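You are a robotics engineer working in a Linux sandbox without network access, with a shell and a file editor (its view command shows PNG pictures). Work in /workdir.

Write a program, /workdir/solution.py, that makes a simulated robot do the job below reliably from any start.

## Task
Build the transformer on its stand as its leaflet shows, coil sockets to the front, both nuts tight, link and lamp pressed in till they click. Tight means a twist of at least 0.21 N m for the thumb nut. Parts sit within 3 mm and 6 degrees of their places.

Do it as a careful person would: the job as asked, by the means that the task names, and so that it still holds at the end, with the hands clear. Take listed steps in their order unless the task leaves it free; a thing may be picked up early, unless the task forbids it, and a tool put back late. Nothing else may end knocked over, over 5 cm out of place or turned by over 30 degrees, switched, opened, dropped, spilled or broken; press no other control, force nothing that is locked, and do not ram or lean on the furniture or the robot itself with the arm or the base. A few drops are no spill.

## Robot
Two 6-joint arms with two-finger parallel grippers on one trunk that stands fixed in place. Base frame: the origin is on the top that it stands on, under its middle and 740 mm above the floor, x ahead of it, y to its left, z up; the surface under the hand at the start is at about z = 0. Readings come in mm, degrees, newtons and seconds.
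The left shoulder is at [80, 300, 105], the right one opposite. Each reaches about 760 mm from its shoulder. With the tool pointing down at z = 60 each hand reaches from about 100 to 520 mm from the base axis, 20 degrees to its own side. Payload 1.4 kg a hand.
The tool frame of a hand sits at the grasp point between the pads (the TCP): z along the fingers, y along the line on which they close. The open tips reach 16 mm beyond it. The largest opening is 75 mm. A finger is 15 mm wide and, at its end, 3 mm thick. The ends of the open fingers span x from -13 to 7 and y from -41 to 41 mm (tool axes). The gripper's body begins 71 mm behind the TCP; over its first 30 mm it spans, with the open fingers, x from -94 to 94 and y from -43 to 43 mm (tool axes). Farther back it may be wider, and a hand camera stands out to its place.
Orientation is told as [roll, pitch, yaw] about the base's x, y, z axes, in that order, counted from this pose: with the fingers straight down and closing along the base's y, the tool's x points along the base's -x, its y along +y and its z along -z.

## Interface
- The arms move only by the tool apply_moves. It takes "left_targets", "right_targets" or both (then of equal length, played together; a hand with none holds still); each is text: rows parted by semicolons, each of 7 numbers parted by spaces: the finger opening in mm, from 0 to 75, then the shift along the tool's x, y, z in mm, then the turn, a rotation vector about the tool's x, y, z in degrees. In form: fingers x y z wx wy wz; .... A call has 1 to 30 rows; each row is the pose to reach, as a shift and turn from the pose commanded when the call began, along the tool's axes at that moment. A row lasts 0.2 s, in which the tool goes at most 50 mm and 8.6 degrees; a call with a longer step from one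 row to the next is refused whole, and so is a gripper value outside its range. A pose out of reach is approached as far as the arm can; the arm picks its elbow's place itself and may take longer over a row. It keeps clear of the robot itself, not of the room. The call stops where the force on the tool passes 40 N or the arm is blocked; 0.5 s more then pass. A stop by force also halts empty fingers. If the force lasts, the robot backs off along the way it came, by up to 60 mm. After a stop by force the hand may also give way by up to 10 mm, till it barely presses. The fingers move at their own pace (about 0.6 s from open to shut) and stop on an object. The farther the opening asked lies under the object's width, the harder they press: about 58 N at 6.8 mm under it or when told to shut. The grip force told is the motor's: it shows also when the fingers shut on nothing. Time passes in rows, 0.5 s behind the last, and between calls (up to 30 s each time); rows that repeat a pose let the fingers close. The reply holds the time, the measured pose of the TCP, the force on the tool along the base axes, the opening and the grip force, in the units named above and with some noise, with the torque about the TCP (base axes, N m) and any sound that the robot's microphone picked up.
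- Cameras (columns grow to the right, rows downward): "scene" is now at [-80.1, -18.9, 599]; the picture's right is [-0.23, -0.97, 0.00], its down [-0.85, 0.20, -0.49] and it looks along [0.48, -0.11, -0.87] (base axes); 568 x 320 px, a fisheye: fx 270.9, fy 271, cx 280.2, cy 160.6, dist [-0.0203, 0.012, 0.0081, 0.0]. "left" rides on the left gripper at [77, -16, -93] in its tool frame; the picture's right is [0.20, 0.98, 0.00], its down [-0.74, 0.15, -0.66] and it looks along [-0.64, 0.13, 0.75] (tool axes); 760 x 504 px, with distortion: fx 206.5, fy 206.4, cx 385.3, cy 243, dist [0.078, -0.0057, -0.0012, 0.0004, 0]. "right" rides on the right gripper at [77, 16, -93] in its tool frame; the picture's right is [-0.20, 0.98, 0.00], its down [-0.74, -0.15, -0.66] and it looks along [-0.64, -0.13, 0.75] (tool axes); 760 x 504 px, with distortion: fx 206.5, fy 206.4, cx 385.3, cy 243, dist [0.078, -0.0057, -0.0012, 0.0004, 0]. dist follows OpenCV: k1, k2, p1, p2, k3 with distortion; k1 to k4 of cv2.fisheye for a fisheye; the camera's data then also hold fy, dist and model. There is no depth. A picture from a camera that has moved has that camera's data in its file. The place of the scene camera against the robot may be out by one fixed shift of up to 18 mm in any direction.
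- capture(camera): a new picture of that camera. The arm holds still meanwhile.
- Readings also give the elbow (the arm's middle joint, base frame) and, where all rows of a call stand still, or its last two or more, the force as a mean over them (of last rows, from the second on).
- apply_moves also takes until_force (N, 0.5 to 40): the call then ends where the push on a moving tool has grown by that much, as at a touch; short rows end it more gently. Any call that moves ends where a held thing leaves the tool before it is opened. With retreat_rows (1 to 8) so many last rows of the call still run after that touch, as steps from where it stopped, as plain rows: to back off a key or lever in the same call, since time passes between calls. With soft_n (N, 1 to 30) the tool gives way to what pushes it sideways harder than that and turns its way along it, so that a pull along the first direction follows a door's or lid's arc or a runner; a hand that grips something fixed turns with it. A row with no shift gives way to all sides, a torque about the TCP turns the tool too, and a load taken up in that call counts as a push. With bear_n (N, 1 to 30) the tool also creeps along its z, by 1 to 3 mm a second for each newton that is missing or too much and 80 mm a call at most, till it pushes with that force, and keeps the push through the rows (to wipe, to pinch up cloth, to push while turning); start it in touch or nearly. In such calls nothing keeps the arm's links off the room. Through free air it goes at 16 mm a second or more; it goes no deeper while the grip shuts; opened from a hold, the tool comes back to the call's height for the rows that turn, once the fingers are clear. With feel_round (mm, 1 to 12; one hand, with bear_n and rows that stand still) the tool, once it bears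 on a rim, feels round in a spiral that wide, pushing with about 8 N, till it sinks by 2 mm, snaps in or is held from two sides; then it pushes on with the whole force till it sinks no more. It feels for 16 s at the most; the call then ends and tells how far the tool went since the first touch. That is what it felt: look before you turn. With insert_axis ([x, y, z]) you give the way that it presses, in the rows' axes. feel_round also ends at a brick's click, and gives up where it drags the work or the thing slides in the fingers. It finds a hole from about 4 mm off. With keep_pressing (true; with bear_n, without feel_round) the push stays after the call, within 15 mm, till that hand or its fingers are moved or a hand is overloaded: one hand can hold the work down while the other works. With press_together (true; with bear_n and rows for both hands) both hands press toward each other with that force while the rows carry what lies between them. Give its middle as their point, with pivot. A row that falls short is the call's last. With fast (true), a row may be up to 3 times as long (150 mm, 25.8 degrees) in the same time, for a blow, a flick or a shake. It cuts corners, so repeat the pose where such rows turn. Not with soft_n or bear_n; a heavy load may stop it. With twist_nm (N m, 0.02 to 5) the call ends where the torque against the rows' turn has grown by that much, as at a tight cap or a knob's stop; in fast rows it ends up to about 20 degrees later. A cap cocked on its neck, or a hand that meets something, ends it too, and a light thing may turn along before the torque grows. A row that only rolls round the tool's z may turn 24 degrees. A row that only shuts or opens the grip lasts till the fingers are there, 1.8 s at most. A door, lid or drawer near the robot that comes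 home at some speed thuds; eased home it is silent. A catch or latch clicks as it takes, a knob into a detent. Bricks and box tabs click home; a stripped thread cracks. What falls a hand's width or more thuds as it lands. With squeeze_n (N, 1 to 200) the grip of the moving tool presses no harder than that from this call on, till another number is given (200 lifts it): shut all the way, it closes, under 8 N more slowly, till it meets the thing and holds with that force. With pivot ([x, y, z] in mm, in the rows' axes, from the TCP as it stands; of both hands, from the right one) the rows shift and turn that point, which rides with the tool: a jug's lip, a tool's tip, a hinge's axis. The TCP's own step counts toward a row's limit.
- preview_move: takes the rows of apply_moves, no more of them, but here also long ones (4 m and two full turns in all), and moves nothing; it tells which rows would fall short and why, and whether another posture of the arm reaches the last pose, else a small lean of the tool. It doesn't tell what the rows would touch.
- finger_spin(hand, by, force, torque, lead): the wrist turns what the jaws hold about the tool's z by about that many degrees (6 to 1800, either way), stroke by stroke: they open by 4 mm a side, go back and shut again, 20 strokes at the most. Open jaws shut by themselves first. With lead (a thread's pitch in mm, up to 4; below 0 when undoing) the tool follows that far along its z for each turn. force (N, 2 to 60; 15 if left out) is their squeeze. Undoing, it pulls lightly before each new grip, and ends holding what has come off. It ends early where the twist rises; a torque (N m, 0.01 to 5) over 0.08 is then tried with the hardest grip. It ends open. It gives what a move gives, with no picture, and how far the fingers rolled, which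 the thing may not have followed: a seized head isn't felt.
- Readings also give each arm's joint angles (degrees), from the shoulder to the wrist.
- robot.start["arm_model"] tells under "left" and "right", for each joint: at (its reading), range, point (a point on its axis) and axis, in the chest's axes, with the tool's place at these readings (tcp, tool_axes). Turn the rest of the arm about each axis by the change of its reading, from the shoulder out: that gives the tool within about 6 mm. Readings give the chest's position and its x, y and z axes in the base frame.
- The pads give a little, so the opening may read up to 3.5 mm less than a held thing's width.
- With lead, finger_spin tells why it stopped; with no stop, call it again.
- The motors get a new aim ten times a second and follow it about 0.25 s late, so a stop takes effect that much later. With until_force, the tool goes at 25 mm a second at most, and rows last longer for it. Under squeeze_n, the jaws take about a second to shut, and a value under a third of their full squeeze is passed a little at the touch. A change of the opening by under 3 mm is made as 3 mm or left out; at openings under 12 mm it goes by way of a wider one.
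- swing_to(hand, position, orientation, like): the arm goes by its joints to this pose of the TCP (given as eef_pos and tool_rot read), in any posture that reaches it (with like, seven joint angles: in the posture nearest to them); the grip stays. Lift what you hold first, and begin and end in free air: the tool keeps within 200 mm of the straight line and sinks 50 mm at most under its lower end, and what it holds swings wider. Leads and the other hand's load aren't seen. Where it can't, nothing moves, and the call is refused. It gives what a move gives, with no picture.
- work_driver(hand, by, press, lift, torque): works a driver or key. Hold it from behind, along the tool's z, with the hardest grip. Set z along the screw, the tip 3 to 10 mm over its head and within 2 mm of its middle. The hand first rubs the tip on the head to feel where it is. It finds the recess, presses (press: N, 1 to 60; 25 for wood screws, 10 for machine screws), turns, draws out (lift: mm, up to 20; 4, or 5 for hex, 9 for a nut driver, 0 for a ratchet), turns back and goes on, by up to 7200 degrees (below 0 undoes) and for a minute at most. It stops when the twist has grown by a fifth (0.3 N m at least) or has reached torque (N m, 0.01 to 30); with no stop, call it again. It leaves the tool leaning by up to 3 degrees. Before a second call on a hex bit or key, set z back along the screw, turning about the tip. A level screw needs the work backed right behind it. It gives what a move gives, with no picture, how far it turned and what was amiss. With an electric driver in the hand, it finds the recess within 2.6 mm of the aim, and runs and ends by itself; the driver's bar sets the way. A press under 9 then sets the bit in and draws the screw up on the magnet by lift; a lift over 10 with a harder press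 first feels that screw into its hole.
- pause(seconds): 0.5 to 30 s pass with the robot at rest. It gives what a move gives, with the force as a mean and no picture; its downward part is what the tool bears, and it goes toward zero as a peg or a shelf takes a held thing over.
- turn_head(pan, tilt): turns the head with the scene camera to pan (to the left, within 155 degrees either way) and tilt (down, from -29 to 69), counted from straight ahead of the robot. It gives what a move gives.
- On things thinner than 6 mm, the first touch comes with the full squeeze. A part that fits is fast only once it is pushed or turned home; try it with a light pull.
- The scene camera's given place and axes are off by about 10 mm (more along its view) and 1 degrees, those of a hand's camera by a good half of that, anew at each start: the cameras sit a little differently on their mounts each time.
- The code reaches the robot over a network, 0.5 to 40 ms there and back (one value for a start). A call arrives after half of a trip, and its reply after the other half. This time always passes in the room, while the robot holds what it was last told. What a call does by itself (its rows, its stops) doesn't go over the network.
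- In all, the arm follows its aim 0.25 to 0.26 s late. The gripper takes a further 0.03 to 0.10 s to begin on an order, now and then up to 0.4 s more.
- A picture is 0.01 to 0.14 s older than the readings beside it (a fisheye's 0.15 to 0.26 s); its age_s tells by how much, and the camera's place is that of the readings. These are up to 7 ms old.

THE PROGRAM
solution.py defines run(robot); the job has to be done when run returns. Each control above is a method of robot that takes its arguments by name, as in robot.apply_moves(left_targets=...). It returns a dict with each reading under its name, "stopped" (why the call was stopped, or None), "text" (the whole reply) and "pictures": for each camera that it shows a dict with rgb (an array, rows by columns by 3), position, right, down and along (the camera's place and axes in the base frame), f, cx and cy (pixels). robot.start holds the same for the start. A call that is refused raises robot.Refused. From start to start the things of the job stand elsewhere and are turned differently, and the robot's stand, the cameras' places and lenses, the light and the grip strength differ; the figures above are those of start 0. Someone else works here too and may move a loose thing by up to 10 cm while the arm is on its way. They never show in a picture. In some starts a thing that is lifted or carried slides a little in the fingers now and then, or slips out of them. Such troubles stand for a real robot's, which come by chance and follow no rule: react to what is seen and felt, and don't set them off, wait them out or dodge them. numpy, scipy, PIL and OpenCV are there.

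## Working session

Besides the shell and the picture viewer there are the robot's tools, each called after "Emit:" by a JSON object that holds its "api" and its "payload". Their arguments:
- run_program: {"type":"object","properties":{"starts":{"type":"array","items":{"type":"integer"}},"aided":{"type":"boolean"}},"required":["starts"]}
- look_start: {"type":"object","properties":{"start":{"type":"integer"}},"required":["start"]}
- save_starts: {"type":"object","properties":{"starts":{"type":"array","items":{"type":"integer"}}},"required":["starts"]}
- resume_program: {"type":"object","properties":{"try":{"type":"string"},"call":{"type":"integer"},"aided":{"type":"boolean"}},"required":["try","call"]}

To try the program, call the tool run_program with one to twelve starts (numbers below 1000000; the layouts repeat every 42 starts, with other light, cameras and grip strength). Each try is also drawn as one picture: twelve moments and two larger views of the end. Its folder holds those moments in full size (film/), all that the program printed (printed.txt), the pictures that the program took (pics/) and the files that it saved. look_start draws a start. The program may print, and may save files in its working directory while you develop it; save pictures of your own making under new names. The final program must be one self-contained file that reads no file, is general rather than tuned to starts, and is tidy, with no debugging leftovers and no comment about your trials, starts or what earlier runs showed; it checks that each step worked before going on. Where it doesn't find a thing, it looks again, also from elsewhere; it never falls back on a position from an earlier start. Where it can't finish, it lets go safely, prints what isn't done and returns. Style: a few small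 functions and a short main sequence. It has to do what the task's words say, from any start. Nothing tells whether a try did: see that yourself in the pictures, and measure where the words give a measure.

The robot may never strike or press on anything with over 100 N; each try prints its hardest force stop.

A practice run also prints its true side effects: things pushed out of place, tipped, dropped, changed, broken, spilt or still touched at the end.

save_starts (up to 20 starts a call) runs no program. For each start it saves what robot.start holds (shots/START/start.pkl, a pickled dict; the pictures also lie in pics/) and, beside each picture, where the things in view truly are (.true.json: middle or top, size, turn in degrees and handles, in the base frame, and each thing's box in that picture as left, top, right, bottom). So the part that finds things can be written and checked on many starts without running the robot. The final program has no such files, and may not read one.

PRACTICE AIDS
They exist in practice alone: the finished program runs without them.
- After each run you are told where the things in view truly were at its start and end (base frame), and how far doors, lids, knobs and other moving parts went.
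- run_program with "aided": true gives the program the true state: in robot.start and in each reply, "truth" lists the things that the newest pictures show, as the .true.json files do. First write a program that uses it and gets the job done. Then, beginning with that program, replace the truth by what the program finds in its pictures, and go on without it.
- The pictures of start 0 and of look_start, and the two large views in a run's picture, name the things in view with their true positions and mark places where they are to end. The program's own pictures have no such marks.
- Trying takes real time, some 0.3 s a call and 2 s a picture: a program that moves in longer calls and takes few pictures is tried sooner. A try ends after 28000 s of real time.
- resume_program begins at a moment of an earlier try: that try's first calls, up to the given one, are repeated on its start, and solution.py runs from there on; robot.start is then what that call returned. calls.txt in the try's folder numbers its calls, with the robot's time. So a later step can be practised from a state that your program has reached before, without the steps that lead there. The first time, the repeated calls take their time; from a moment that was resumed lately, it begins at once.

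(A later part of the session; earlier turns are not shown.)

```bash
cd /workdir; cut -c1-140 runs/023_start36/notes.txt | grep -v "^settle\|^ck"; wc -l solution.py
```

```text
plan link 28.0 right 0 [  0.     1.     0.     0.71   0.    -0.71 -10.25   0.    36.25] 0.0 True
look 0 right 0.52 450 fix [0.29 0.08 0.19]
track link 0.63 33 0.89 [ 1.09  0.72 -0.09  0.   -0.   -0.69]
look 1 right 0.42 365 fix [0.04 0.14 0.14]
track link 0.53 27 0.77 [ 0.47 -0.2   0.2  -0.13  0.11  0.03]
width 29.5
grip 0.62 [ 0.01  0.16 -0.01 -0.26 -0.62  0.1 ]
look 2 right 0.49 419 fix [ 0.39  0.97 -0.19]
suits 15.01258520487762
grip 0.62 [ 0.45  0.07  0.39 -0.01 -0.17 -0.05]
look 3 right 0.59 672 fix [ 0.03 -0.16 -0.11]
track red coil 0.59 119 0.72 [-0.19 -0.45 -0.01 -0.25 -0.07  0.32]
miss [ 1.5  -0.24  7.91  1.64 -0.24  7.93]
grip 0.65 [-0.75  0.05 -0.89 -0.17  0.13  0.09]
look 4 right 0.62 689 fix [-0.03  0.1  -0.06]
track red coil 0.59 98 0.72 [-0.13 -0.09 -0.02 -0.2  -0.1   0.01]
miss [-1.02  1.51  2.2  -1.14  1.51  2.24]
lower 17.6 0 [-0.4   0.06 17.59]
lower 11.6 0 [ 0.62 -0.04 12.61]
lower 6.1 0 [ 0.71 -0.18 12.1 ]
lower 9.1 1 [ 0.92 -0.42 12.36]
lower 5.6 1 [ 0.84 -0.17 12.23]
lower 8.6 2 [ 1.12 -0.13 12.37]
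lower 8.1 3 [ 1.42 -0.62 12.38]
lower 7.6 4 [ 1.76 -2.03  6.51]
lower 2 4 [ 1.08 -0.42  4.71]
inserted link 0
look 5 right 0.61 697 fix [-0.03 -0.86 -0.11]
track link 0.77 40 0.73 [-1.9   0.34 -0.71  0.02 -0.14 -1.11]
seated link [-1.9   0.34 -0.71  0.02 -0.14 -1.11]
pressing link 19.360373225430088 right -18.0 40.0
look 6 right 0.56 677 fix [-0.32  0.34  0.04]
track link 0.46 28 0.79 [-0.06  0.02 -0.01 -0.07 -0.05  0.01]
look 7 right 0.57 673 fix [-0.26  0.25 -0.01]
track link 0.43 26 0.74 [-0.11  0.   -0.03 -0.04 -0.14  0.01]
press 6 [-2.19  1.27  0.59  0.45 -0.59 -1.14] [-2.5, -0.1, 4.2]
press 9 [-2.39  1.28  0.18  0.48 -0.49 -1.32] [-1.9, -0.4, 8.1]
press 12 [-3.24  1.41 -0.74  0.43 -0.16 -1.24] [-2.3, -0.1, 10.3]
press 15 [-3.77  1.89 -2.44  0.52  0.12 -0.98] [-0.3, 2.0, 13.9]
press 18 [-4.53  1.75 -3.35  0.58  0.52 -0.95] [-2.9, 1.0, 16.3]
said ['heard: snap']
press 21 [-5.66  1.47 -4.86  0.57  0.73 -0.98] [-1.2, 0.9, 17.4]
plan lamp 53.0 right 0 [ -0.    -1.     0.     0.97   0.     0.26 -12.07   0.    19.26] 0.0 False
look 8 right 0.43 58 fix [0. 0. 0.]
track lamp 0.77 95 0.83 [ 0.18 -0.48  1.71  0.3   0.17  0.12]
look 9 right 0.39 33 fix [0. 0. 0.]
track lamp 0.7 92 0.61 [-0.01  0.   -0.38  0.13  0.07  0.01]
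width 29.0
grip 0.74 [-0.28  0.03 -0.52  0.1  -0.66 -0.03]
look 10 right 0.43 57 fix [0. 0. 0.]
grip 0.62 [-0.06  0.01  0.17  0.02 -0.13 -0.08]
look 11 right 0.87 30 fix [0. 0. 0.]
lower 7.3 0 [-0.94 -0.79  7.33]
lower 1.3 0 [1.11 0.84 1.42]
lower -2.0 0 [ 0.23  0.49 -1.37]
look 12 right 0.90 31 fix [0. 0. 0.]
track lamp 0.74 96 0.77 [ 0.07 -3.97  0.76  0.42  0.16  0.03]
plan lamp 40.0 right 0 [  0.     1.     0.     0.92   0.    -0.38 -11.55   0.    27.28] 0.0 True
look 13 right 0.64 89 fix [-0.13  0.52  0.07]
track lamp 0.68 89 0.9 [ 0.01 -0.59  1.15 -0.31 -0.16  0.01]
look 14 right 0.48 53 fix [-0.14  0.55  0.08]
track lamp 0.69 94 0.82 [-0.02 -0.07 -0.31 -0.02 -0.28  0.09]
width 29.0
grip 0.66 [-0.53 -0.45 -0.46  0.21 -0.02  0.04]
look 15 right 0.63 89 fix [-0.5   0.62  0.16]
suits 30.431984253531006
grip 0.63 [-0.01 -0.08 -0.03  0.02  0.02  0.02]
look 16 right 0.49 520 fix [ 0.94 -0.01  2.38]
track blue coil 0.41 57 0.58 [ 0.08  0.5  -0.01  0.11  0.02 -0.39]
miss [ 1.07 -1.6  10.88  0.89 -1.6  10.9 ]
grip 0.68 [ 0.1  -0.01 -0.09 -0.04  0.16  0.01]
look 17 right 0.51 524 fix [0.96 0.27 2.38]
track blue coil 0.57 65 0.47 [-0.03  0.2   0.02  0.24  0.1  -0.17]
miss [-0.14  0.11  1.86 -0.18  0.11  1.82]
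lower 16.3 0 [-0.09  0.08 16.32]
lower 10.3 0 [ 0.17 -0.64 11.69]
lower 5.2 0 [ 0.83 -0.88  6.16]
lower 2 0 [ 0.79 -0.59  3.26]
inserted lamp 0
look 18 right 0.48 487 fix [ 0.67 -0.37  1.77]
track lamp 0.57 50 0.18 [ 1.88 -1.29 -2.77  0.26 -0.25  0.04]
seated lamp [ 1.88 -1.29 -2.77  0.26 -0.25  0.04]
mishap the lamp does not sit right
plan lamp 104.0 right 0 [ 0.    1.   -0.    0.79 -0.   -0.61 -9.92  0.   30.11] 0.0 True
look 19 right 0.58 596 fix [ 0.32 -0.13 -0.32]
track lamp 0.69 65 0.42 [-1.08  0.74 -0.93  0.27 -0.05 -0.62]
look 20 right 0.54 627 fix [ 0.22  0.05 -0.16]
track lamp 0.64 58 0.3 [ 0.29 -0.21 -0.13  0.36  0.01  0.28]
width 29.0
grip 0.68 [-0.71  0.33 -0.07 -0.29  0.18  0.17]
look 21 right 0.59 637 fix [ 0.48 -0.19 -0.29]
suits 36.053226161235976
grip 0.61 [-0.08  0.04 -0.07 -0.03  0.29  0.05]
look 22 right 0.53 615 fix [ 0.02  0.18 -0.44]
track blue coil 0.54 112 0.59 [-0.22  0.13 -0.06  0.25 -0.42 -0.05]
miss [ 0.25  0.1  10.88  0.23  0.1  10.96]
grip 0.7 [ 0.08 -0.01 -0.15 -0.01  0.32  0.11]
look 23 right 0.57 649 fix [ 0.35 -0.06 -0.46]
track blue coil 0.59 79 0.51 [-0.15  0.02 -0.02  0.1  -0.13 -0.02]
miss [-0.64 -0.04  0.38 -0.65 -0.04  0.47]
lower 16.1 0 [ 0.19 -0.4  16.14]
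lower 10.1 0 [ 0.95  1.44 12.57]
lower 6.1 0 [ 3.19  0.29 12.23]
lower 9.2 1 [ 3.48  0.45 11.57]
lower 5.1 1 [ 3.29 -0.48 12.51]
lower 8.1 2 [ 3.97  0.75 11.1 ]
lower 4.6 2 [ 3.97  0.1  12.63]
lower 7.1 3 [ 2.11 -2.05  3.85]
lower 2 3 [ 1.32 -0.47  4.12]
inserted lamp 0
look 24 right 0.60 674 fix [ 0.25  0.02 -0.33]
track lamp 0.38 37 0.16 [-3.4  -0.89 -1.24  0.05 -0.27  0.18]
seated lamp [-3.4  -0.89 -1.24  0.05 -0.27  0.18]
mishap the lamp does not sit right
plan lamp 119.0 right 0 [  0.     1.     0.     0.92   0.    -0.38 -11.55   0.    27.28] 9.999999999999998 True
look 25 right 0.26 291 fix [0. 0. 0.]
track lamp 0.46 45 0.03 [-3.53  0.35 -2.02  0.25 -0.19  0.21]
mishap the lamp is not where it was
look 26 right 0.53 359 fix [-0.1  -0.13  0.07]
track lamp 0.52 33 0.48 [ 1.88 -0.43 -0.24  0.11  0.01  1.46]
plan lamp 138.0 right 0 [  0.     1.    -0.     0.92  -0.    -0.38 -13.4    0.    28.05] 0.0 True
look 27 right 0.27 304 fix [0. 0. 0.]
track lamp 0.36 42 -0.05 [-0.77 -1.4   0.92  0.13  0.04  0.73]
mishap the lamp is not where it was
look 28 right 0.54 291 fix [-0.26 -0.18 -0.05]
track lamp 0.64 44 0.11 [-0.22 -1.56 -0.45  0.13 -0.34 -0.09]
plan lamp 164.0 right 0 [ 0.   -1.   -0.   -0.79  0.   -0.61 13.49  0.   32.85] 9.999999999999998 False
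look 29 right 0.60 694 fix [ 0.11  0.71 -0.01]
track lamp 0.47 46 0.29 [ 1.9  -0.82 -0.93 -0.13  0.14  0.85]
look 30 right 0.55 655 fix [ 0.09  0.17 -0.34]
track lamp 0.47 47 0.18 [ 0.54 -0.28 -0.21 -0.11  0.1   0.09]
width 29.8
grip 0.58 [ 2.32 -0.15  2.37 -3.3   0.44  0.06]
look 31 right 0.60 683 fix [0.05 0.23 0.54]
grip 0.6 [-2.95 -0.54  4.64  0.58  1.05  0.3 ]
look 32 right 0.45 302 fix [-0.28 -0.1   0.92]
lower 8.4 0 [0.16 2.16 8.44]
lower 2.4 0 [-0.25 -0.73  2.89]
lower -2.0 0 [-0.35 -0.87 -0.19]
look 33 right 0.46 283 fix [0.14 0.02 0.71]
track lamp 0.68 85 0.86 [-0.17  0.2   0.29  0.01 -0.11 -0.05]
plan lamp 95.0 right 0 [  0.     1.    -0.     0.92  -0.    -0.38 -11.55   0.    27.28] 0.0 True
look 34 right 0.49 259 fix [ 0.03 -0.02 -0.1 ]
track lamp 0.74 97 0.86 [ 0.23  0.09 -0.52 -0.33  0.1  -0.05]
look 35 right 0.46 189 fix [ 0.13 -0.39  0.07]
track lamp 0.73 100 0.62 [ 0.01 -0.11 -0.05 -0.01 -0.07  0.03]
width 29.0
grip 0.66 [-0.11  0.01  0.17 -0.03 -0.04  0.11]
look 36 right 0.47 253 fix [ 0.25 -0.49 -0.09]
suits 87.78365040968065
grip 0.66 [-0.01 -0.08  0.08  0.01  0.03 -0.05]
look 37 right 0.51 579 fix [0.63 0.21 1.96]
track blue coil 0.47 71 0.56 [-0.01 -0.03  0.03  0.31  0.16  0.  ]
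miss [-0.6  -1.15  9.28 -0.64 -1.15  9.25]
grip 0.7 [-0.11 -0.03  0.05  0.   -0.04 -0.08]
look 38 right 0.53 546 fix [0.32 0.07 1.75]
track blue coil 0.58 68 0.5 [-0.07 -0.01 -0.02  0.28 -0.14 -0.07]
miss [ 0.13 -1.15  0.89  0.15 -1.15  0.85]
lower 16.8 0 [ 0.15 -1.77 16.78]
lower 10.8 0 [ 0.46  0.2  14.45]
lower 11.4 1 [ 1.06 -0.39 10.92]
lower 5.4 1 [ 1.8  -0.23 11.44]
lower 7.4 2 [ 2.   -2.01  7.33]
lower 2 2 [ 1.19 -0.63  5.44]
inserted lamp 0
look 39 right 0.50 508 fix [0.06 0.16 1.66]
track lamp 0.39 33 0.01 [-0.32 -0.94 -1.57 -0.01 -0.25 -1.15]
seated lamp [-0.32 -0.94 -1.57 -0.01 -0.25 -1.15]
pressing lamp 64.81044770652109 right -24.0 40.0
look 40 right 0.55 653 fix [-0.18  0.04 -0.44]
track lamp 0.3 30 0.0 [-0.1  -0.13 -0.01  0.25 -0.22  0.04]
mishap the lamp is not where it was
look 41 right 0.53 489 fix [-0.24 -0.26 -0.2 ]
track lamp 0.65 64 0.56 [-0.74 -0.87 -0.73  0.   -0.34  0.55]
plan lamp 168.0 right 0 [  0.     1.     0.     0.79   0.    -0.61 -13.49   0.    32.85] 9.999999999999998 False
look 42 right 0.61 676 fix [ 0.09  0.2  -0.05]
track lamp 0.48 47 0.19 [-0.8   0.01 -0.82  0.05 -0.11 -0.66]
look 43 right 0.57 679 fix [-0.06  0.83 -0.32]
track lamp 0.42 42 0.28 [-0.37  0.1  -0.05  0.21 -0.07  0.  ]
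width 29.8
grip 0.54 [ 1.09 -0.37  1.42 -6.2   0.03  0.12]
look 44 right 0.59 668 fix [0.32 0.4  0.17]
grip 0.51 [-0.56 -0.19  0.44 -0.88 -0.41 -0.01]
look 45 right 0.52 273 fix [-0.01  0.16  0.38]
lower 7.5 0 [-0.73  0.38  7.48]
lower 1.5 0 [0.76 0.71 2.49]
lower -2.0 0 [2.46 0.56 2.23]
look 46 right 0.50 238 fix [0.08 0.35 0.44]
track lamp 0.67 76 0.78 [ 0.22  0.24 -0.92  0.84  0.05 -0.01]
plan lamp 95.0 right 0 [  0.     1.     0.     0.92   0.    -0.38 -11.55   0.    27.28] 0.0 True
look 47 right 0.44 160 fix [0.13 0.29 0.06]
track lamp 0.72 93 0.86 [ 0.38 -0.16 -0.62 -0.13  0.18 -0.11]
look 48 right 0.40 94 fix [0.15 0.31 0.06]
track lamp 0.68 93 0.7 [ 0.09 -0.39  0.19  0.04  0.19 -0.13]
width 29.0
grip 0.63 [-0.61  0.72  0.99 -0.4   0.11  0.06]
look 49 right 0.46 161 fix [-0.04  0.44  0.23]
suits 86.85234822518137
grip 0.66 [-0.15  0.09  0.2   0.04  0.41 -0.26]
look 50 right 0.52 582 fix [ 0.47 -0.61  1.89]
track blue coil 0.44 76 0.52 [-0.05 -0.02  0.    0.18  0.05 -0.06]
miss [ 0.31 -0.18  7.33  0.29 -0.18  7.25]
grip 0.69 [-0.09  0.02  0.05  0.02  0.14 -0.08]
look 51 right 0.53 561 fix [ 0.6  -0.41  1.78]
track blue coil 0.51 71 0.56 [-0.09 -0.03  0.01  0.23  0.04 -0.03]
miss [-0.18  0.24  1.95 -0.26  0.24  1.91]
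lower 16.0 0 [-0.02  0.32 15.99]
lower 10.0 0 [ 0.19 -0.86 12.09]
lower 5.6 0 [-0.09 -0.89 11.28]
lower 8.3 1 [ 0.38 -0.37 11.5 ]
lower 4.8 1 [ 0.11 -1.08 11.36]
lower 7.8 2 [ 0.59 -2.08  3.85]
lower 2 2 [ 0.19 -1.4   2.08]
inserted lamp 0
look 52 right 0.52 555 fix [ 0.54 -0.53  1.69]
track lamp 0.46 44 0.07 [ 0.18 -0.73 -1.85  0.23  0.03 -1.06]
seated lamp [ 0.18 -0.73 -1.85  0.23  0.03 -1.06]
pressing lamp 93.56772769978176 right -24.0 40.0
look 53 right 0.55 651 fix [-0.22 -0.2  -0.39]
track lamp 0.37 37 0.01 [-0.11 -0.2  -0.    0.27 -0.18  0.06]
look 54 right 0.54 631 fix [-0.23  0.   -0.35]
track lamp 0.33 33 -0.02 [-0.04 -0.09 -0.    0.21 -0.1   0.05]
mishap the lamp is not where it was
1863 solution.py
```

View /workdir/runs/023_start36/film.png

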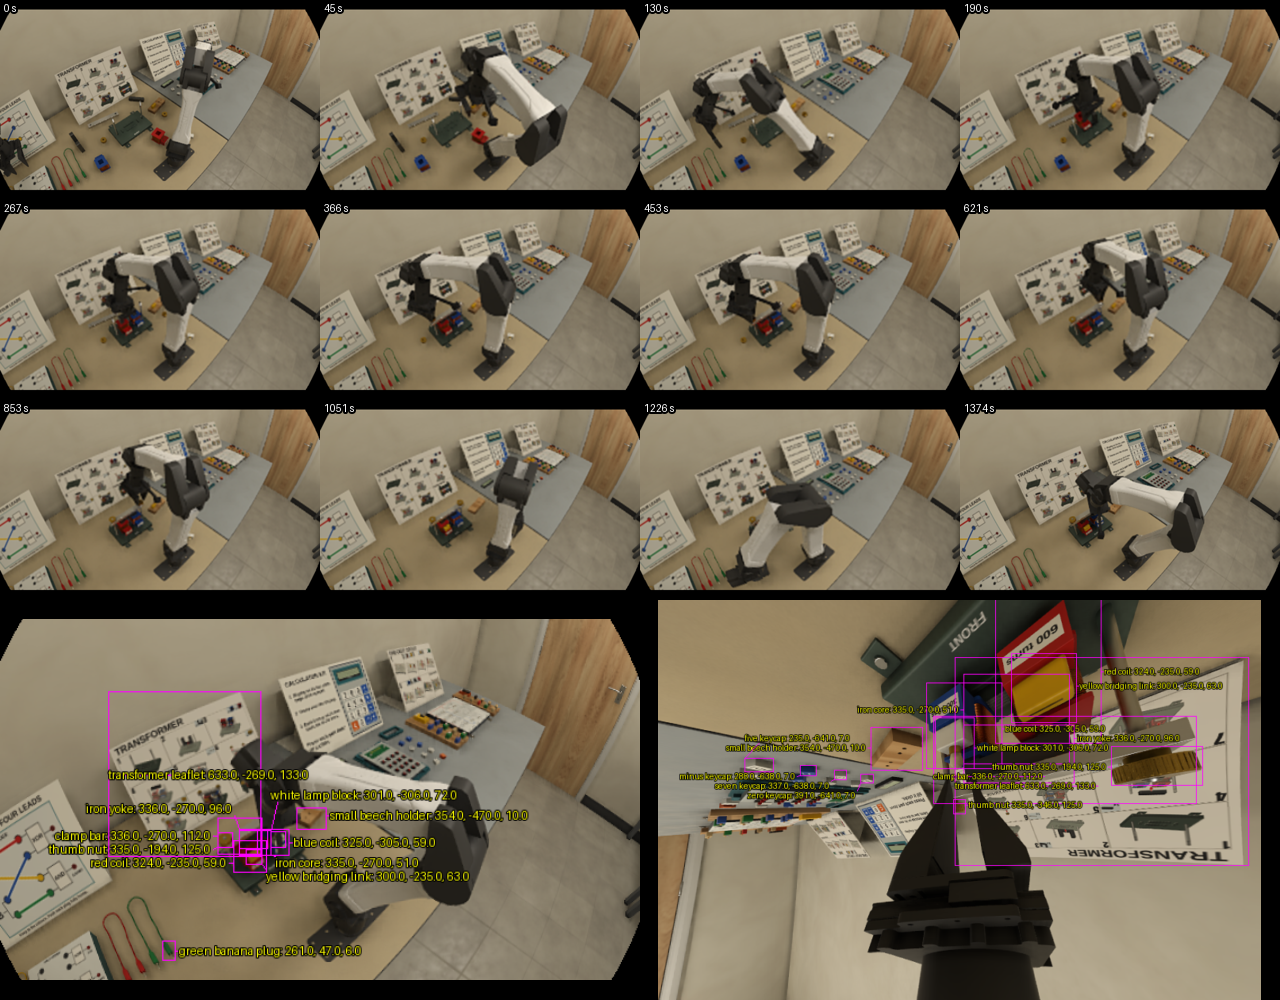

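```bash
cd /workdir; wc -l src/*; cat src/a_geom.py src/b_shapes.py src/c_view.py
```

```text
  151 src/a_geom.py
  131 src/b_shapes.py
  159 src/c_view.py
  224 src/d_find.py
   69 src/e_terrain.py
  275 src/f_arm.py
   61 src/g_things.py
  173 src/h_cell.py
   93 src/i_plan.py
  166 src/j_skills.py
  108 src/k_nuts.py
  132 src/m_main.py
   92 src/z_dev.py
 1834 total
"""Build the demountable transformer on its stand, guided by the cameras.

Units are mm, degrees, N and s. Poses are 4x4 matrices in a world frame that is tied to the stand.
"""
from collections import namedtuple
from contextlib import suppress
from copy import copy
from itertools import product

import cv2
import numpy as np
from scipy.optimize import least_squares
from scipy.spatial import ConvexHull
from scipy.spatial.transform import Rotation

inv, norm = np.linalg.inv, np.linalg.norm
X, Y, Z = 0, 1, 2
EYE = np.eye(4)
RNG = np.random.default_rng(0)


class Failed(Exception):
    """A step did not work out."""


# ---------------------------------------------------------------- poses

def pose(position=(0, 0, 0), rotation=np.eye(3)):
    T = np.tile(EYE, np.broadcast_shapes(np.shape(position)[:-1], np.shape(rotation)[:-2]) + (1, 1))
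    T[..., :3, :3], T[..., :3, 3] = rotation, position
    return T


def shift(x=0., y=0., z=0.):
    return pose(np.stack(np.broadcast_arrays(x, y, z), -1))


def turn(axis, degrees):
    angle, i, j = np.radians(degrees), (axis + 1) % 3, (axis + 2) % 3
    T = np.tile(EYE, np.shape(angle) + (1, 1))
    T[..., i, i] = T[..., j, j] = np.cos(angle)
    T[..., j, i], T[..., i, j] = np.sin(angle), -np.sin(angle)
    return T


def twist(v):
    """The pose given by a shift and a rotation vector."""
    v = np.asarray(v, float)
    return pose(v[..., :3], Rotation.from_rotvec(v[..., 3:], degrees=True).as_matrix())


def untwist(T):
    return np.concatenate([T[..., :3, 3], Rotation.from_matrix(T[..., :3, :3]).as_rotvec(degrees=True)], -1)


def apply(T, points):
    return points @ np.swapaxes(T[..., :3, :3], -1, -2) + T[..., None, :3, 3]


def unit(v):
    return v / (norm(v, axis=-1, keepdims=True) + 1e-12)


def apart(A, B):
    """Distance and angle between two poses."""
    d = untwist(inv(A) @ B)
    return norm(d[..., :3], axis=-1), norm(d[..., 3:], axis=-1)


def above(T, height):
    return shift(z=height) @ T


def spread(*sigmas):
    return np.diag(np.square(np.array(sigmas, float)))


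# ---------------------------------------------------------------- arm kinematics

DOWN = turn(Y, 180)
SHOULDER = {"right": np.array([60., -300, 105]), "left": np.array([60., 300, 105])}
MIRRORED = {"right": np.ones(6), "left": np.array([-1, 1, 1, 1, -1, -1])}
LIMITS = np.array([[-148, -88, 24, -88, -88, -118], [173, 118, 175, 88, 88, 118.]])
PARKED = np.array([-60., -10, 85, 78, 0, 0])
LINKS = [(shift(), Z, 1, 0), (shift(20), Y, 1, 0), (shift(z=264), Y, 1, -90),
         (shift(245, 0, 60), Y, 1, -90), (shift(z=-74), X, -1, 0), (shift(), Z, -1, 0)]
TOOL = shift(-44, 0, -166.3) @ DOWN
MASSES = [(1, (0, 0, 132), 1.47), (2, (122, 0, 54), .98), (3, (20, 0, -55), .47), (4, (0, 0, -20), .4), (5, (-10, 0, -90), .7)]
# For the right arm: balls (centre, radius) round its hand, and capsules (ends, radius) round the trunk and the parked left arm.
HAND_BALLS = np.array([(78, 17, -114, 23), (-44, 0, -140, 34), (-44, 0, -200, 44), (-8, -36, -2, 25), (-8, 36, -2, 25),
                       *product((-80, -10), (-42, 42), [-64], [30])], float)
TRUNK = [((60, -375, 34), (60, -225, 34), 36), ((60, 225, 34), (60, 375, 34), 36), ((46, 0, 0), (-212, 0, 586), 14),
         ((3, 0, 0), (3, 0, 20), 50), ((70, 317, 105), (70, 317, 106), 43), ((70, 317, 105), (47, 277, 365), 32)]


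def link_frames(side, q):
    frames = [pose(SHOULDER[side])]
    for j, (offset, axis, sign, zero) in enumerate(LINKS):
        frames.append(frames[-1] @ offset @ turn(axis, sign * q[..., j] + zero))
    return frames[1:]


def forward(side, q):
    return link_frames(side, q)[-1] @ TOOL


def backward(side, T):
    """Joint angles for tool poses; outside the limits where there are none."""
    wrist = T @ inv(TOOL)
    x, y, z = np.moveaxis(wrist[..., :3, 3] - SHOULDER[side], -1, 0)
    q1 = np.degrees(np.arctan2(y, x))
    M = turn(Z, -q1) @ wrist
    pitch = np.arctan2(M[..., 0, 2], M[..., 2, 2])
    out, up, fore = np.hypot(x, y) - 20 + 74 * np.sin(pitch), z + 74 * np.cos(pitch), np.hypot(245, 60)
    d = np.hypot(out, up)
    q2 = np.arctan2(out, up) - np.arccos(np.clip((264 ** 2 + d * d - fore ** 2) / (2 * 264 * d), -1, 1))
    q3 = np.pi + np.arctan2(60, 245) - np.arccos(np.clip((264 ** 2 + fore ** 2 - d * d) / (2 * 264 * fore), -1, 1))
    rest = [q2, q3, pitch - q2 - q3 + np.pi, np.arcsin(np.clip(M[..., 1, 2], -1, 1)), -np.arctan2(M[..., 1, 0], M[..., 1, 1])]
    return np.stack([q1] + [np.degrees(a) for a in rest], -1)


def distance_to_line(points, a, b):
    span = np.subtract(b, a)
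    along = np.clip(((points - a) * span).sum(-1) / (span ** 2).sum(-1), 0, 1)
    return norm(points - a - along[..., None] * span, axis=-1)


def joint_room(side, q):
    """About how many degrees are left before a joint meets its stop or the hand meets the robot."""
    q = q * MIRRORED[side]
    frames = link_frames("right", q)
    balls = np.concatenate([apply(frames[5] @ TOOL, HAND_BALLS[:, :3]), apply(frames[4], np.array([[81., 0, 0]]))], -2)
    shoulder, over, elbow = (apply(frames[1], np.array([[0., 0, z]])) for z in (0, 1, 264))
    gaps = [distance_to_line(balls, a, b) - radius for a, b, radius in TRUNK + [(shoulder, over, 43), (shoulder, elbow, 32)]]
    gap = (np.min(gaps, 0) - np.r_[HAND_BALLS[:, 3], 38]).min(-1)
    return np.minimum(np.minimum(q - LIMITS[0], LIMITS[1] - q).min(-1), gap / 2 - 2)


def joint_torques(side, q, loads):
    """Torques (N m) of forces, each given as (link, point on that link, force)."""
    frames, torques = link_frames(side, q), np.zeros(np.shape(q))
    for link, point, force in loads:
        at = apply(frames[link], np.array([point], float))[..., 0, :]
        for j in range(link + 1):
            axis = LINKS[j][2] * frames[j][..., :3, LINKS[j][1]]
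            torques[..., j] += (axis * np.cross(at - frames[j][..., :3, 3], force)).sum(-1) / 1000
    return torques


def own_weight(side, q):
    return joint_torques(side, q, [(link, point, (0, 0, -9.81 * mass)) for link, point, mass in MASSES])


# ---------------------------------------------------------------- shapes

def pm(half):
    return -half, half


def box(xs, ys, zs):
    return np.array([(x, y, z) for x in xs for y in ys for z in zs], float)


def ring(x, y, radius, z, n=16):
    a = np.arange(n) * 2 * np.pi / n
    return np.c_[x + radius * np.cos(a), y + radius * np.sin(a), np.full(n, z)]


def rod(x, y, *radii_at_heights, n=16):
    return np.vstack([ring(x, y, radius, z, n) for radius, z in radii_at_heights])


def skin(corners, step):
    """Points spread over the surface of a convex solid."""
    points = [corners]
    for a, b, c in corners[ConvexHull(corners).simplices]:
        n = int(2 * max(norm(b - a), norm(c - a), norm(c - b)) / step) + 1
        u, v = np.mgrid[:n + 1, :n + 1].reshape(2, -1) / n
        points.append((a + np.outer(u, b - a) + np.outer(v, c - a))[u + v < 1.001])
    points = np.vstack(points)
    return points[np.unique(np.round(points / step), axis=0, return_index=True)[1]]


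class Shape:
    """Convex solids, each (colour, corners[, edge radius]), and the rims of holes in upward faces."""

    def __init__(self, solids, holes=()):
        self.solids = [(s[0], s[1]) for s in solids]
        self.corners = np.vstack([s[1] for s in solids])
        self.middle = (self.corners.min(0) + self.corners.max(0)) / 2
        self.reach = norm(self.corners - self.middle, axis=1).max()
        self.colours = list(dict.fromkeys(s[0] for s in solids))
        self.skins = [skin(s[1], max(3, self.reach / 12)) for s in solids]
        hulls = [ConvexHull(s[1]) for s in solids]
        planes = [np.unique(h.equations.round(5), axis=0) for h in hulls]
        self.planes, self.first = np.vstack(planes), np.cumsum([0] + [len(p) for p in planes[:-1]])
        lines = [(a, b, EYE[Z, :3], EYE[Z, :3], 0) for rim in holes for a, b in zip(rim, np.roll(rim, 1, 0))]
        for hull, solid in zip(hulls, solids):
            normals = hull.equations[:, :3]
            lines += [(*hull.points[np.delete(hull.simplices[f], k)], normals[f], normals[g], sum(solid[2:]))
                      for f, others in enumerate(hull.neighbors) for k, g in enumerate(others)
                      if g > f and normals[f] @ normals[g] < .9995]
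        self.sample_edges(lines)

    def sample_edges(self, lines, step=2.5):
        rows = []
        for a, b, left, right, radius in lines:
            length = norm(b - a)
            n = max(1, round(length / step))
            rows += [np.r_[a + t * (b - a), unit(b - a), left, right, radius, length / n]
                     for t in (np.arange(n) + .5) / n if min(t, 1 - t) * length >= radius]
        rows = np.array(rows)
        P, left, right = rows[:, :3], rows[:, 6:9], rows[:, 9:12]
        filled = sum((self.depth(P + .2 * (u * left + v * right)) < 0) * 1 for u in pm(1) for v in pm(1))
        rows = rows[np.where((left * right).sum(1) < .3, filled % 2 == 1, self.depth(P + .2 * (left + right)) > 0)]
        self.points, self.along, self.left, self.right, self.radius, self.length = np.split(rows, [3, 6, 9, 12, 13], 1)
        self.sharp = abs((self.left * self.right).sum(1) - .875) > .12499

    def depth(self, points):
        """About the distance from the shape, below zero inside it."""
        return np.maximum.reduceat(points @ self.planes[:, :3].T + self.planes[:, 3], self.first, axis=-1).min(-1)

    def hides(self, eye, points):
        e, p = (v @ self.planes[:, :3].T + self.planes[:, 3] + .15 for v in (eye, points))
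        t = e / np.where(e == p, 1e-9, e - p)
        enter = np.maximum.reduceat(np.where(e > 0, np.where(p > 0, 2, t), 0), self.first, axis=1)
        leave = np.minimum.reduceat(np.where((e <= 0) & (p > 0), t, 1), self.first, axis=1)
        return (enter < leave).any(1)

    def outline(self, eye):
        """Indices and places of the edge samples that show from the eye."""
        sight = eye - self.points
        a, b = (self.left * sight).sum(1) > 0, (self.right * sight).sum(1) > 0
        k = np.flatnonzero((a != b) | (a & self.sharp))
        k = k[~self.hides(eye, self.points[k])]
        outward, grazing = self.left[k] + self.right[k], unit(np.cross(self.along[k], sight[k]))
        grazing *= np.sign((grazing * outward).sum(1, keepdims=True))
        return k, self.points[k] + self.radius[k] * (np.where((a != b)[k, None], grazing, unit(outward)) - outward)


PLATE_TOP, POST_Y, POST_TOP, LEG_Y, SOCKET_X, SOCKET_TOP = 15, 76, 133.5, 35, -35, 24
MIRROR = None
PINS = [(MIRROR, rod(0, y, (1, 0), (2, 3), (2, 15), n=8)) for y in pm(9.5)]
STAND = Shape([("green", box(pm(62), pm(95), (0, PLATE_TOP)), 2)]
              + [("steel", rod(0, y, (4, PLATE_TOP), (4, POST_TOP))) for y in pm(POST_Y)]
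              + [("green", box((11.5 * s, 15.5 * s), pm(30), (PLATE_TOP, 20.5)), .7) for s in pm(1)]
              + [("green", box(pm(9.5), (46.5 * s, 50.5 * s), (PLATE_TOP, 20.5)), .7) for s in pm(1)]
              + [("green", box((59 * s, 84.4 * s), (58 * t, 82.6 * t), (0, 1.2))) for s in pm(1) for t in pm(1)])
CORE = Shape([("iron", box(pm(10), pm(45), (0, 20)))] + [("iron", box(pm(10), (25 * s, 45 * s), (0, 70))) for s in pm(1)])
YOKE = Shape([("iron", box(pm(10), pm(45), (0, 20)))])
BAR = Shape([("steel", box(pm(12), pm(90), (10, 12))), (MIRROR, box(pm(12), pm(90), (0, 10)))], [ring(0, y, 4.8, 12) for y in pm(POST_Y)])
NUT = Shape([("brass", rod(0, 0, (15, 0), (15, 15), n=32))], [ring(0, 0, 4.1, 15, 12)])
LINK = Shape([("yellow", box(pm(6), pm(15), (15, 36)), 1.5)] + PINS)
LAMP = Shape([("white", box(pm(8), pm(15), (13.2, 31.5)), 1), ("brass", rod(0, 0, (5.4, 31.5), (5.4, 38), n=12)),
              (MIRROR, rod(0, 0, (4.8, 40.4), (6, 43), (5.8, 45.7), (4.3, 48.2), (1.5, 49.8), n=12))] + PINS)
HOLDER = Shape([("beech", box(pm(22), pm(56), (0, 20)))], [ring(0, a + b, 2.7, 20, 8) for a in pm(31) for b in pm(9.5)])


def coil_shape(colour):
    return Shape([(colour, box(pm(24), pm(24), (44, 46))), ("copper", box(pm(20.3), pm(20.3), (2, 44))),
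                  (colour, box((-45, -24), pm(19), (0, SOCKET_TOP))), (colour, box(pm(24), pm(24), (0, 2)))],
                 [box(pm(10.5), pm(10.5), [46])[[0, 1, 3, 2]]] + [ring(SOCKET_X, y, 2.25, SOCKET_TOP, 8) for y in pm(9.5)])


FINGER = np.vstack([box((-5.5, 6.5), (0, 3), [16]), box((-20, 7.5), (0, 5.5), [0]), box((-90, 8), (0, 22), [-48]), box((-97, 8), (2, 23), [-62])])
PALM = [box((-100, 12), pm(43), (-100, -62)), rod(-44, 0, (33, -100), (33, -130), (45, -150), (45, -200)),
        box((10, 94), pm(33), (-130, -76))]
FINGER_SHAPE = Shape([("iron", FINGER + [0, -1, 0]), ("iron", FINGER + [1, 2, 1])])
FINGER_SKIN = np.vstack([p[(p[:, Z] > -25) == fine] for fine, step in ((True, 3), (False, 7)) for p in [skin(FINGER, step)]])
PALM_SKIN = np.vstack([skin(corners, 11) for corners in PALM])
WRIST_SKIN = apply(turn(Y, 90), skin(rod(0, 0, (36, 30), (36, 97), n=12), 16))


def hand_points(opening):
    finger = FINGER_SKIN + [0, opening / 2, 0]
    return np.vstack([finger, finger * [1, -1, 1], PALM_SKIN])


def with_wrist(points, tools, q):
    """Where points of the tool's frame and those of the wrist's motor are, for tool poses and their joint angles."""
    wrists = tools @ inv(TOOL) @ turn(Z, q[..., 5])
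    return np.concatenate([apply(np.float32(tools), np.float32(points)), apply(np.float32(wrists), np.float32(WRIST_SKIN))], -2)


# ---------------------------------------------------------------- pictures and edge fitting

def sample(image, uv):
    n = uv.size // 2
    grid = np.pad(np.float32(uv).reshape(n, 2), ((0, 256 - n % 256), (0, 0))).reshape(-1, 256, 2)
    found = cv2.remap(image, grid, None, cv2.INTER_CUBIC, borderMode=cv2.BORDER_REPLICATE)
    return found.reshape(-1, 3)[:n].reshape(uv.shape[:-1] + (3,))


def given_pose(picture):
    return pose(picture["position"], Rotation.from_matrix(np.array([picture[k] for k in ("right", "down", "along")]).T).as_matrix())


OPPONENT = np.array([[.58, .58, .58], [1.06, -1.06, 0], [.61, .61, -1.22]], np.float32).T


class View:
    """A picture, its camera's pose, and what rides in front of that camera as (shape, pose in the camera's frame)."""

    def __init__(self, picture, camera, riders=()):
        self.picture, self.pose, self.riders, self.table, self.ruled_out = picture, camera, [], None, []
        self.image = cv2.GaussianBlur(picture["rgb"].astype(np.float32), (0, 0), .6) @ OPPONENT
        self.open = np.ones(self.image.shape[:2], np.uint8)
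        for shape, T in riders:
            self.add_rider(shape, T)

    def add_rider(self, shape, T):
        self.riders.append((shape, T))
        for points in shape.skins:
            uv, seen = self.project(apply(T, points))
            if seen.any():
                outline = cv2.convexHull(uv.clip(-2000, 2000).astype(np.int32))
                cv2.polylines(cv2.fillConvexPoly(self.open, outline, 0), [outline], True, 0, 7)

    def colours(self, uv):
        return (sample(self.image, uv) @ inv(OPPONENT)).clip(0)

    def project(self, points):
        """Pixels of points in the camera's frame, and whether they lie in the picture."""
        x, y, z = np.moveaxis(points, -1, 0)
        p, r = self.picture, np.hypot(x, y) + 1e-9
        d = p["dist"]
        if p["model"] == "fisheye":
            t = np.arctan2(r, z)
            u, v = np.array([x, y]) * t * np.polyval([d[3], d[2], d[1], d[0], 1], t * t) / r
        else:
            x, y = np.array([x, y]) / np.maximum(z, r / 3)
            s = x * x + y * y
            k = np.polyval([d[4], d[1], d[0], 1], s)
            u, v = x * k + 2 * d[2] * x * y + d[3] * (s + 2 * x * x), y * k + d[2] * (s + 2 * y * y) + 2 * d[3] * x * y
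        uv = np.stack([p["f"] * u + p["cx"], p["fy"] * v + p["cy"]], -1)
        return uv, (z > .45 * r) & (uv > 4).all(-1) & (uv < np.array(self.open.shape[::-1]) - 5).all(-1)

    def shows(self, points):
        """Pixels of points in the camera's frame, and whether they lie in the picture and beside the riders."""
        uv, seen = self.project(points)
        seen[seen] = self.open[tuple(uv[seen].astype(int).T[::-1])] > 0
        return uv, seen

    def hidden(self, points, others):
        """Which points (camera frame) lie behind the riders or behind other (shape, world pose) pairs."""
        hidden = np.zeros(len(points), bool)
        for shape, T in self.riders + [(shape, inv(self.pose) @ T) for shape, T in others]:
            near = ~hidden & (norm(np.cross(unit(points), apply(T, shape.middle[None])), axis=1) < shape.reach)
            if near.any():
                hidden[near] = shape.hides(inv(T)[:3, 3], apply(inv(T), points[near]))
        return hidden

    def clearness(self, points, others):
        """How well the picture shows points on the bench, from 0 to 1."""
        local = apply(inv(self.pose), points)
        return (self.shows(local)[1] & ~self.hidden(local, others)) * np.minimum(1, 200 ** 2 * self.pose[Z, 3] / norm(local, axis=1) ** 3)

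    def edges(self, shape, T, others):
        """The edge samples in sight: points on the shape, pixels, directions across the edge, weights."""
        M = inv(self.pose) @ T
        k, points = shape.outline(inv(M)[:3, 3])
        uv, seen = self.project(apply(M, points))
        seen[seen] = ~self.hidden(apply(M, points[seen]), others)
        k, points, uv = k[seen], points[seen], uv[seen]
        along = self.project(apply(M, points + shape.along[k] * shape.length[k]))[0] - uv
        return points, uv, unit(along)[:, ::-1] * [-1, 1], np.minimum(norm(along, axis=1) / 3, 1)

    def nearest_edges(self, uv, across, reach):
        """How far off the nearest clear edge in the picture lies, and how clear it is."""
        steps, n = np.arange(-reach - 1, reach + 1.01, .5), np.arange(len(uv))
        beside = np.arange(-1, 2)[:, None] * (across[:, None, None, ::-1] * [-1, 1])
        profile = sample(self.image, uv[:, None, None] + steps[:, None, None] * across[:, None, None] + beside).mean(2)
        slope = norm(profile[:, 2:] - profile[:, :-2], axis=2)
        inner = slope[:, 1:-1]
        score = (inner >= slope[:, :-2]) * (inner > slope[:, 2:]) * inner / (inner + 20) * np.exp(-.5 * (steps[2:-2] / (.6 * reach)) ** 2)
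        i = score.argmax(1)
        a, b, c = slope[n, i], slope[n, i + 1], slope[n, i + 2]
        offset = steps[i + 2] + .25 * (a - c) / np.minimum(a - 2 * b + c, -1e-6)
        return np.clip(offset, -reach, reach), (score[n, i] > 0) * b * b / (b * b + 100)


def sightings(views, group, T, others):
    """(view, points in the group's frame, pixels, across, weights) for a rigid group of (shape, pose) at pose T."""
    for view in views:
        found = [view.edges(shape, T @ G, [(s, T @ H) for s, H in group if H is not G] + list(others)) for shape, G in group]
        points = np.vstack([apply(G, f[0]) for (_, G), f in zip(group, found)])
        if len(points) > 5:
            yield (view, points, *(np.concatenate([f[i] for f in found]) for i in (1, 2, 3)))


class Fit:
    """A group's pose, drawn from a guess onto the edges in the pictures; share is the part of its outline that was found."""

    def __init__(self, views, group, guess, prior, covariance, others=(), reaches=(5, 3, 2, 2)):
        self.pose, self.share, self.support, self.information = guess, 0., 0., np.zeros((6, 6))
        for reach in reaches:
            seen = list(sightings(views, group, self.pose, others))
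            if seen:
                self.step(seen, reach, prior, inv(covariance))

    def step(self, seen, reach, prior, stiffness):
        nudges, rows = self.pose @ twist(np.eye(6) * .05), []
        for view, points, uv, across, weights in seen:
            offset, clear = view.nearest_edges(uv, across, reach)
            moved = view.project(apply(inv(view.pose) @ nudges, points))[0] - uv
            rows.append(np.c_[(moved * across).sum(-1).T / .05, -offset, clear * weights, weights])
        J, (miss, clear, weights) = np.vstack(rows)[:, :6], np.vstack(rows)[:, 6:].T
        change, off = np.zeros(6), untwist(inv(prior) @ self.pose)
        for i in range(6):
            w = clear / (1 + ((miss + J @ change) / max(.4, reach * .5 * .7 ** i)) ** 2) ** 2
            self.information = J.T @ (J * w[:, None])
            change = -np.linalg.solve(self.information + stiffness, J.T @ (w * miss) + stiffness @ off)
        self.pose = self.pose @ twist(change)
        self.support = (clear * (abs(miss + J @ change) < .8)).sum()
        self.share = self.support / weights.sum()


def promising(view, group, centre, covariance, others, count, samples):
    """Of many random poses about the centre, those that lay the outline best on edges."""
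    for _, points, uv, across, weights in sightings([view], group, centre, others):
        k = slice(None, None, 1 + len(points) // 400)
        poses = centre @ twist(RNG.multivariate_normal(np.zeros(6), covariance, samples))
        pixels = view.project(apply(inv(view.pose) @ poses, points[k]))[0]
        doubt = np.median(norm(pixels - uv[k], axis=-1))
        if doubt > 1.5:
            gap = min(3., doubt / 8 + .7)
            soft = cv2.GaussianBlur(view.image, (0, 0), gap)
            slope = norm(sample(soft, pixels + gap * across[k]) - sample(soft, pixels - gap * across[k]), axis=-1)
            return list(poses[np.argsort(-(slope / (slope + 25)) @ weights[k])[:count]])
    return []


def align(view, group, prior, covariance, others=(), rounds=1):
    """Fit a group whose pose is known only roughly. Further rounds try out what the best fit leaves loose."""
    fits, centre, doubt = [Fit([view], group, prior, prior, covariance, others)], prior, covariance
    for _ in range(rounds):
        guesses = promising(view, group, centre, doubt, others, 1 + rounds, 200 + 300 * rounds ** 2)
        fits += [Fit([view], group, guess, prior, covariance, others, (12, 8, 5, 3, 2, 2)[3 - rounds:]) for guess in guesses]
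        best = max(fits, key=lambda fit: fit.share)
        centre, doubt = best.pose, inv(best.information / (8 * best.support + 1) + inv(covariance))
    return max(fits, key=lambda fit: fit.share)
```

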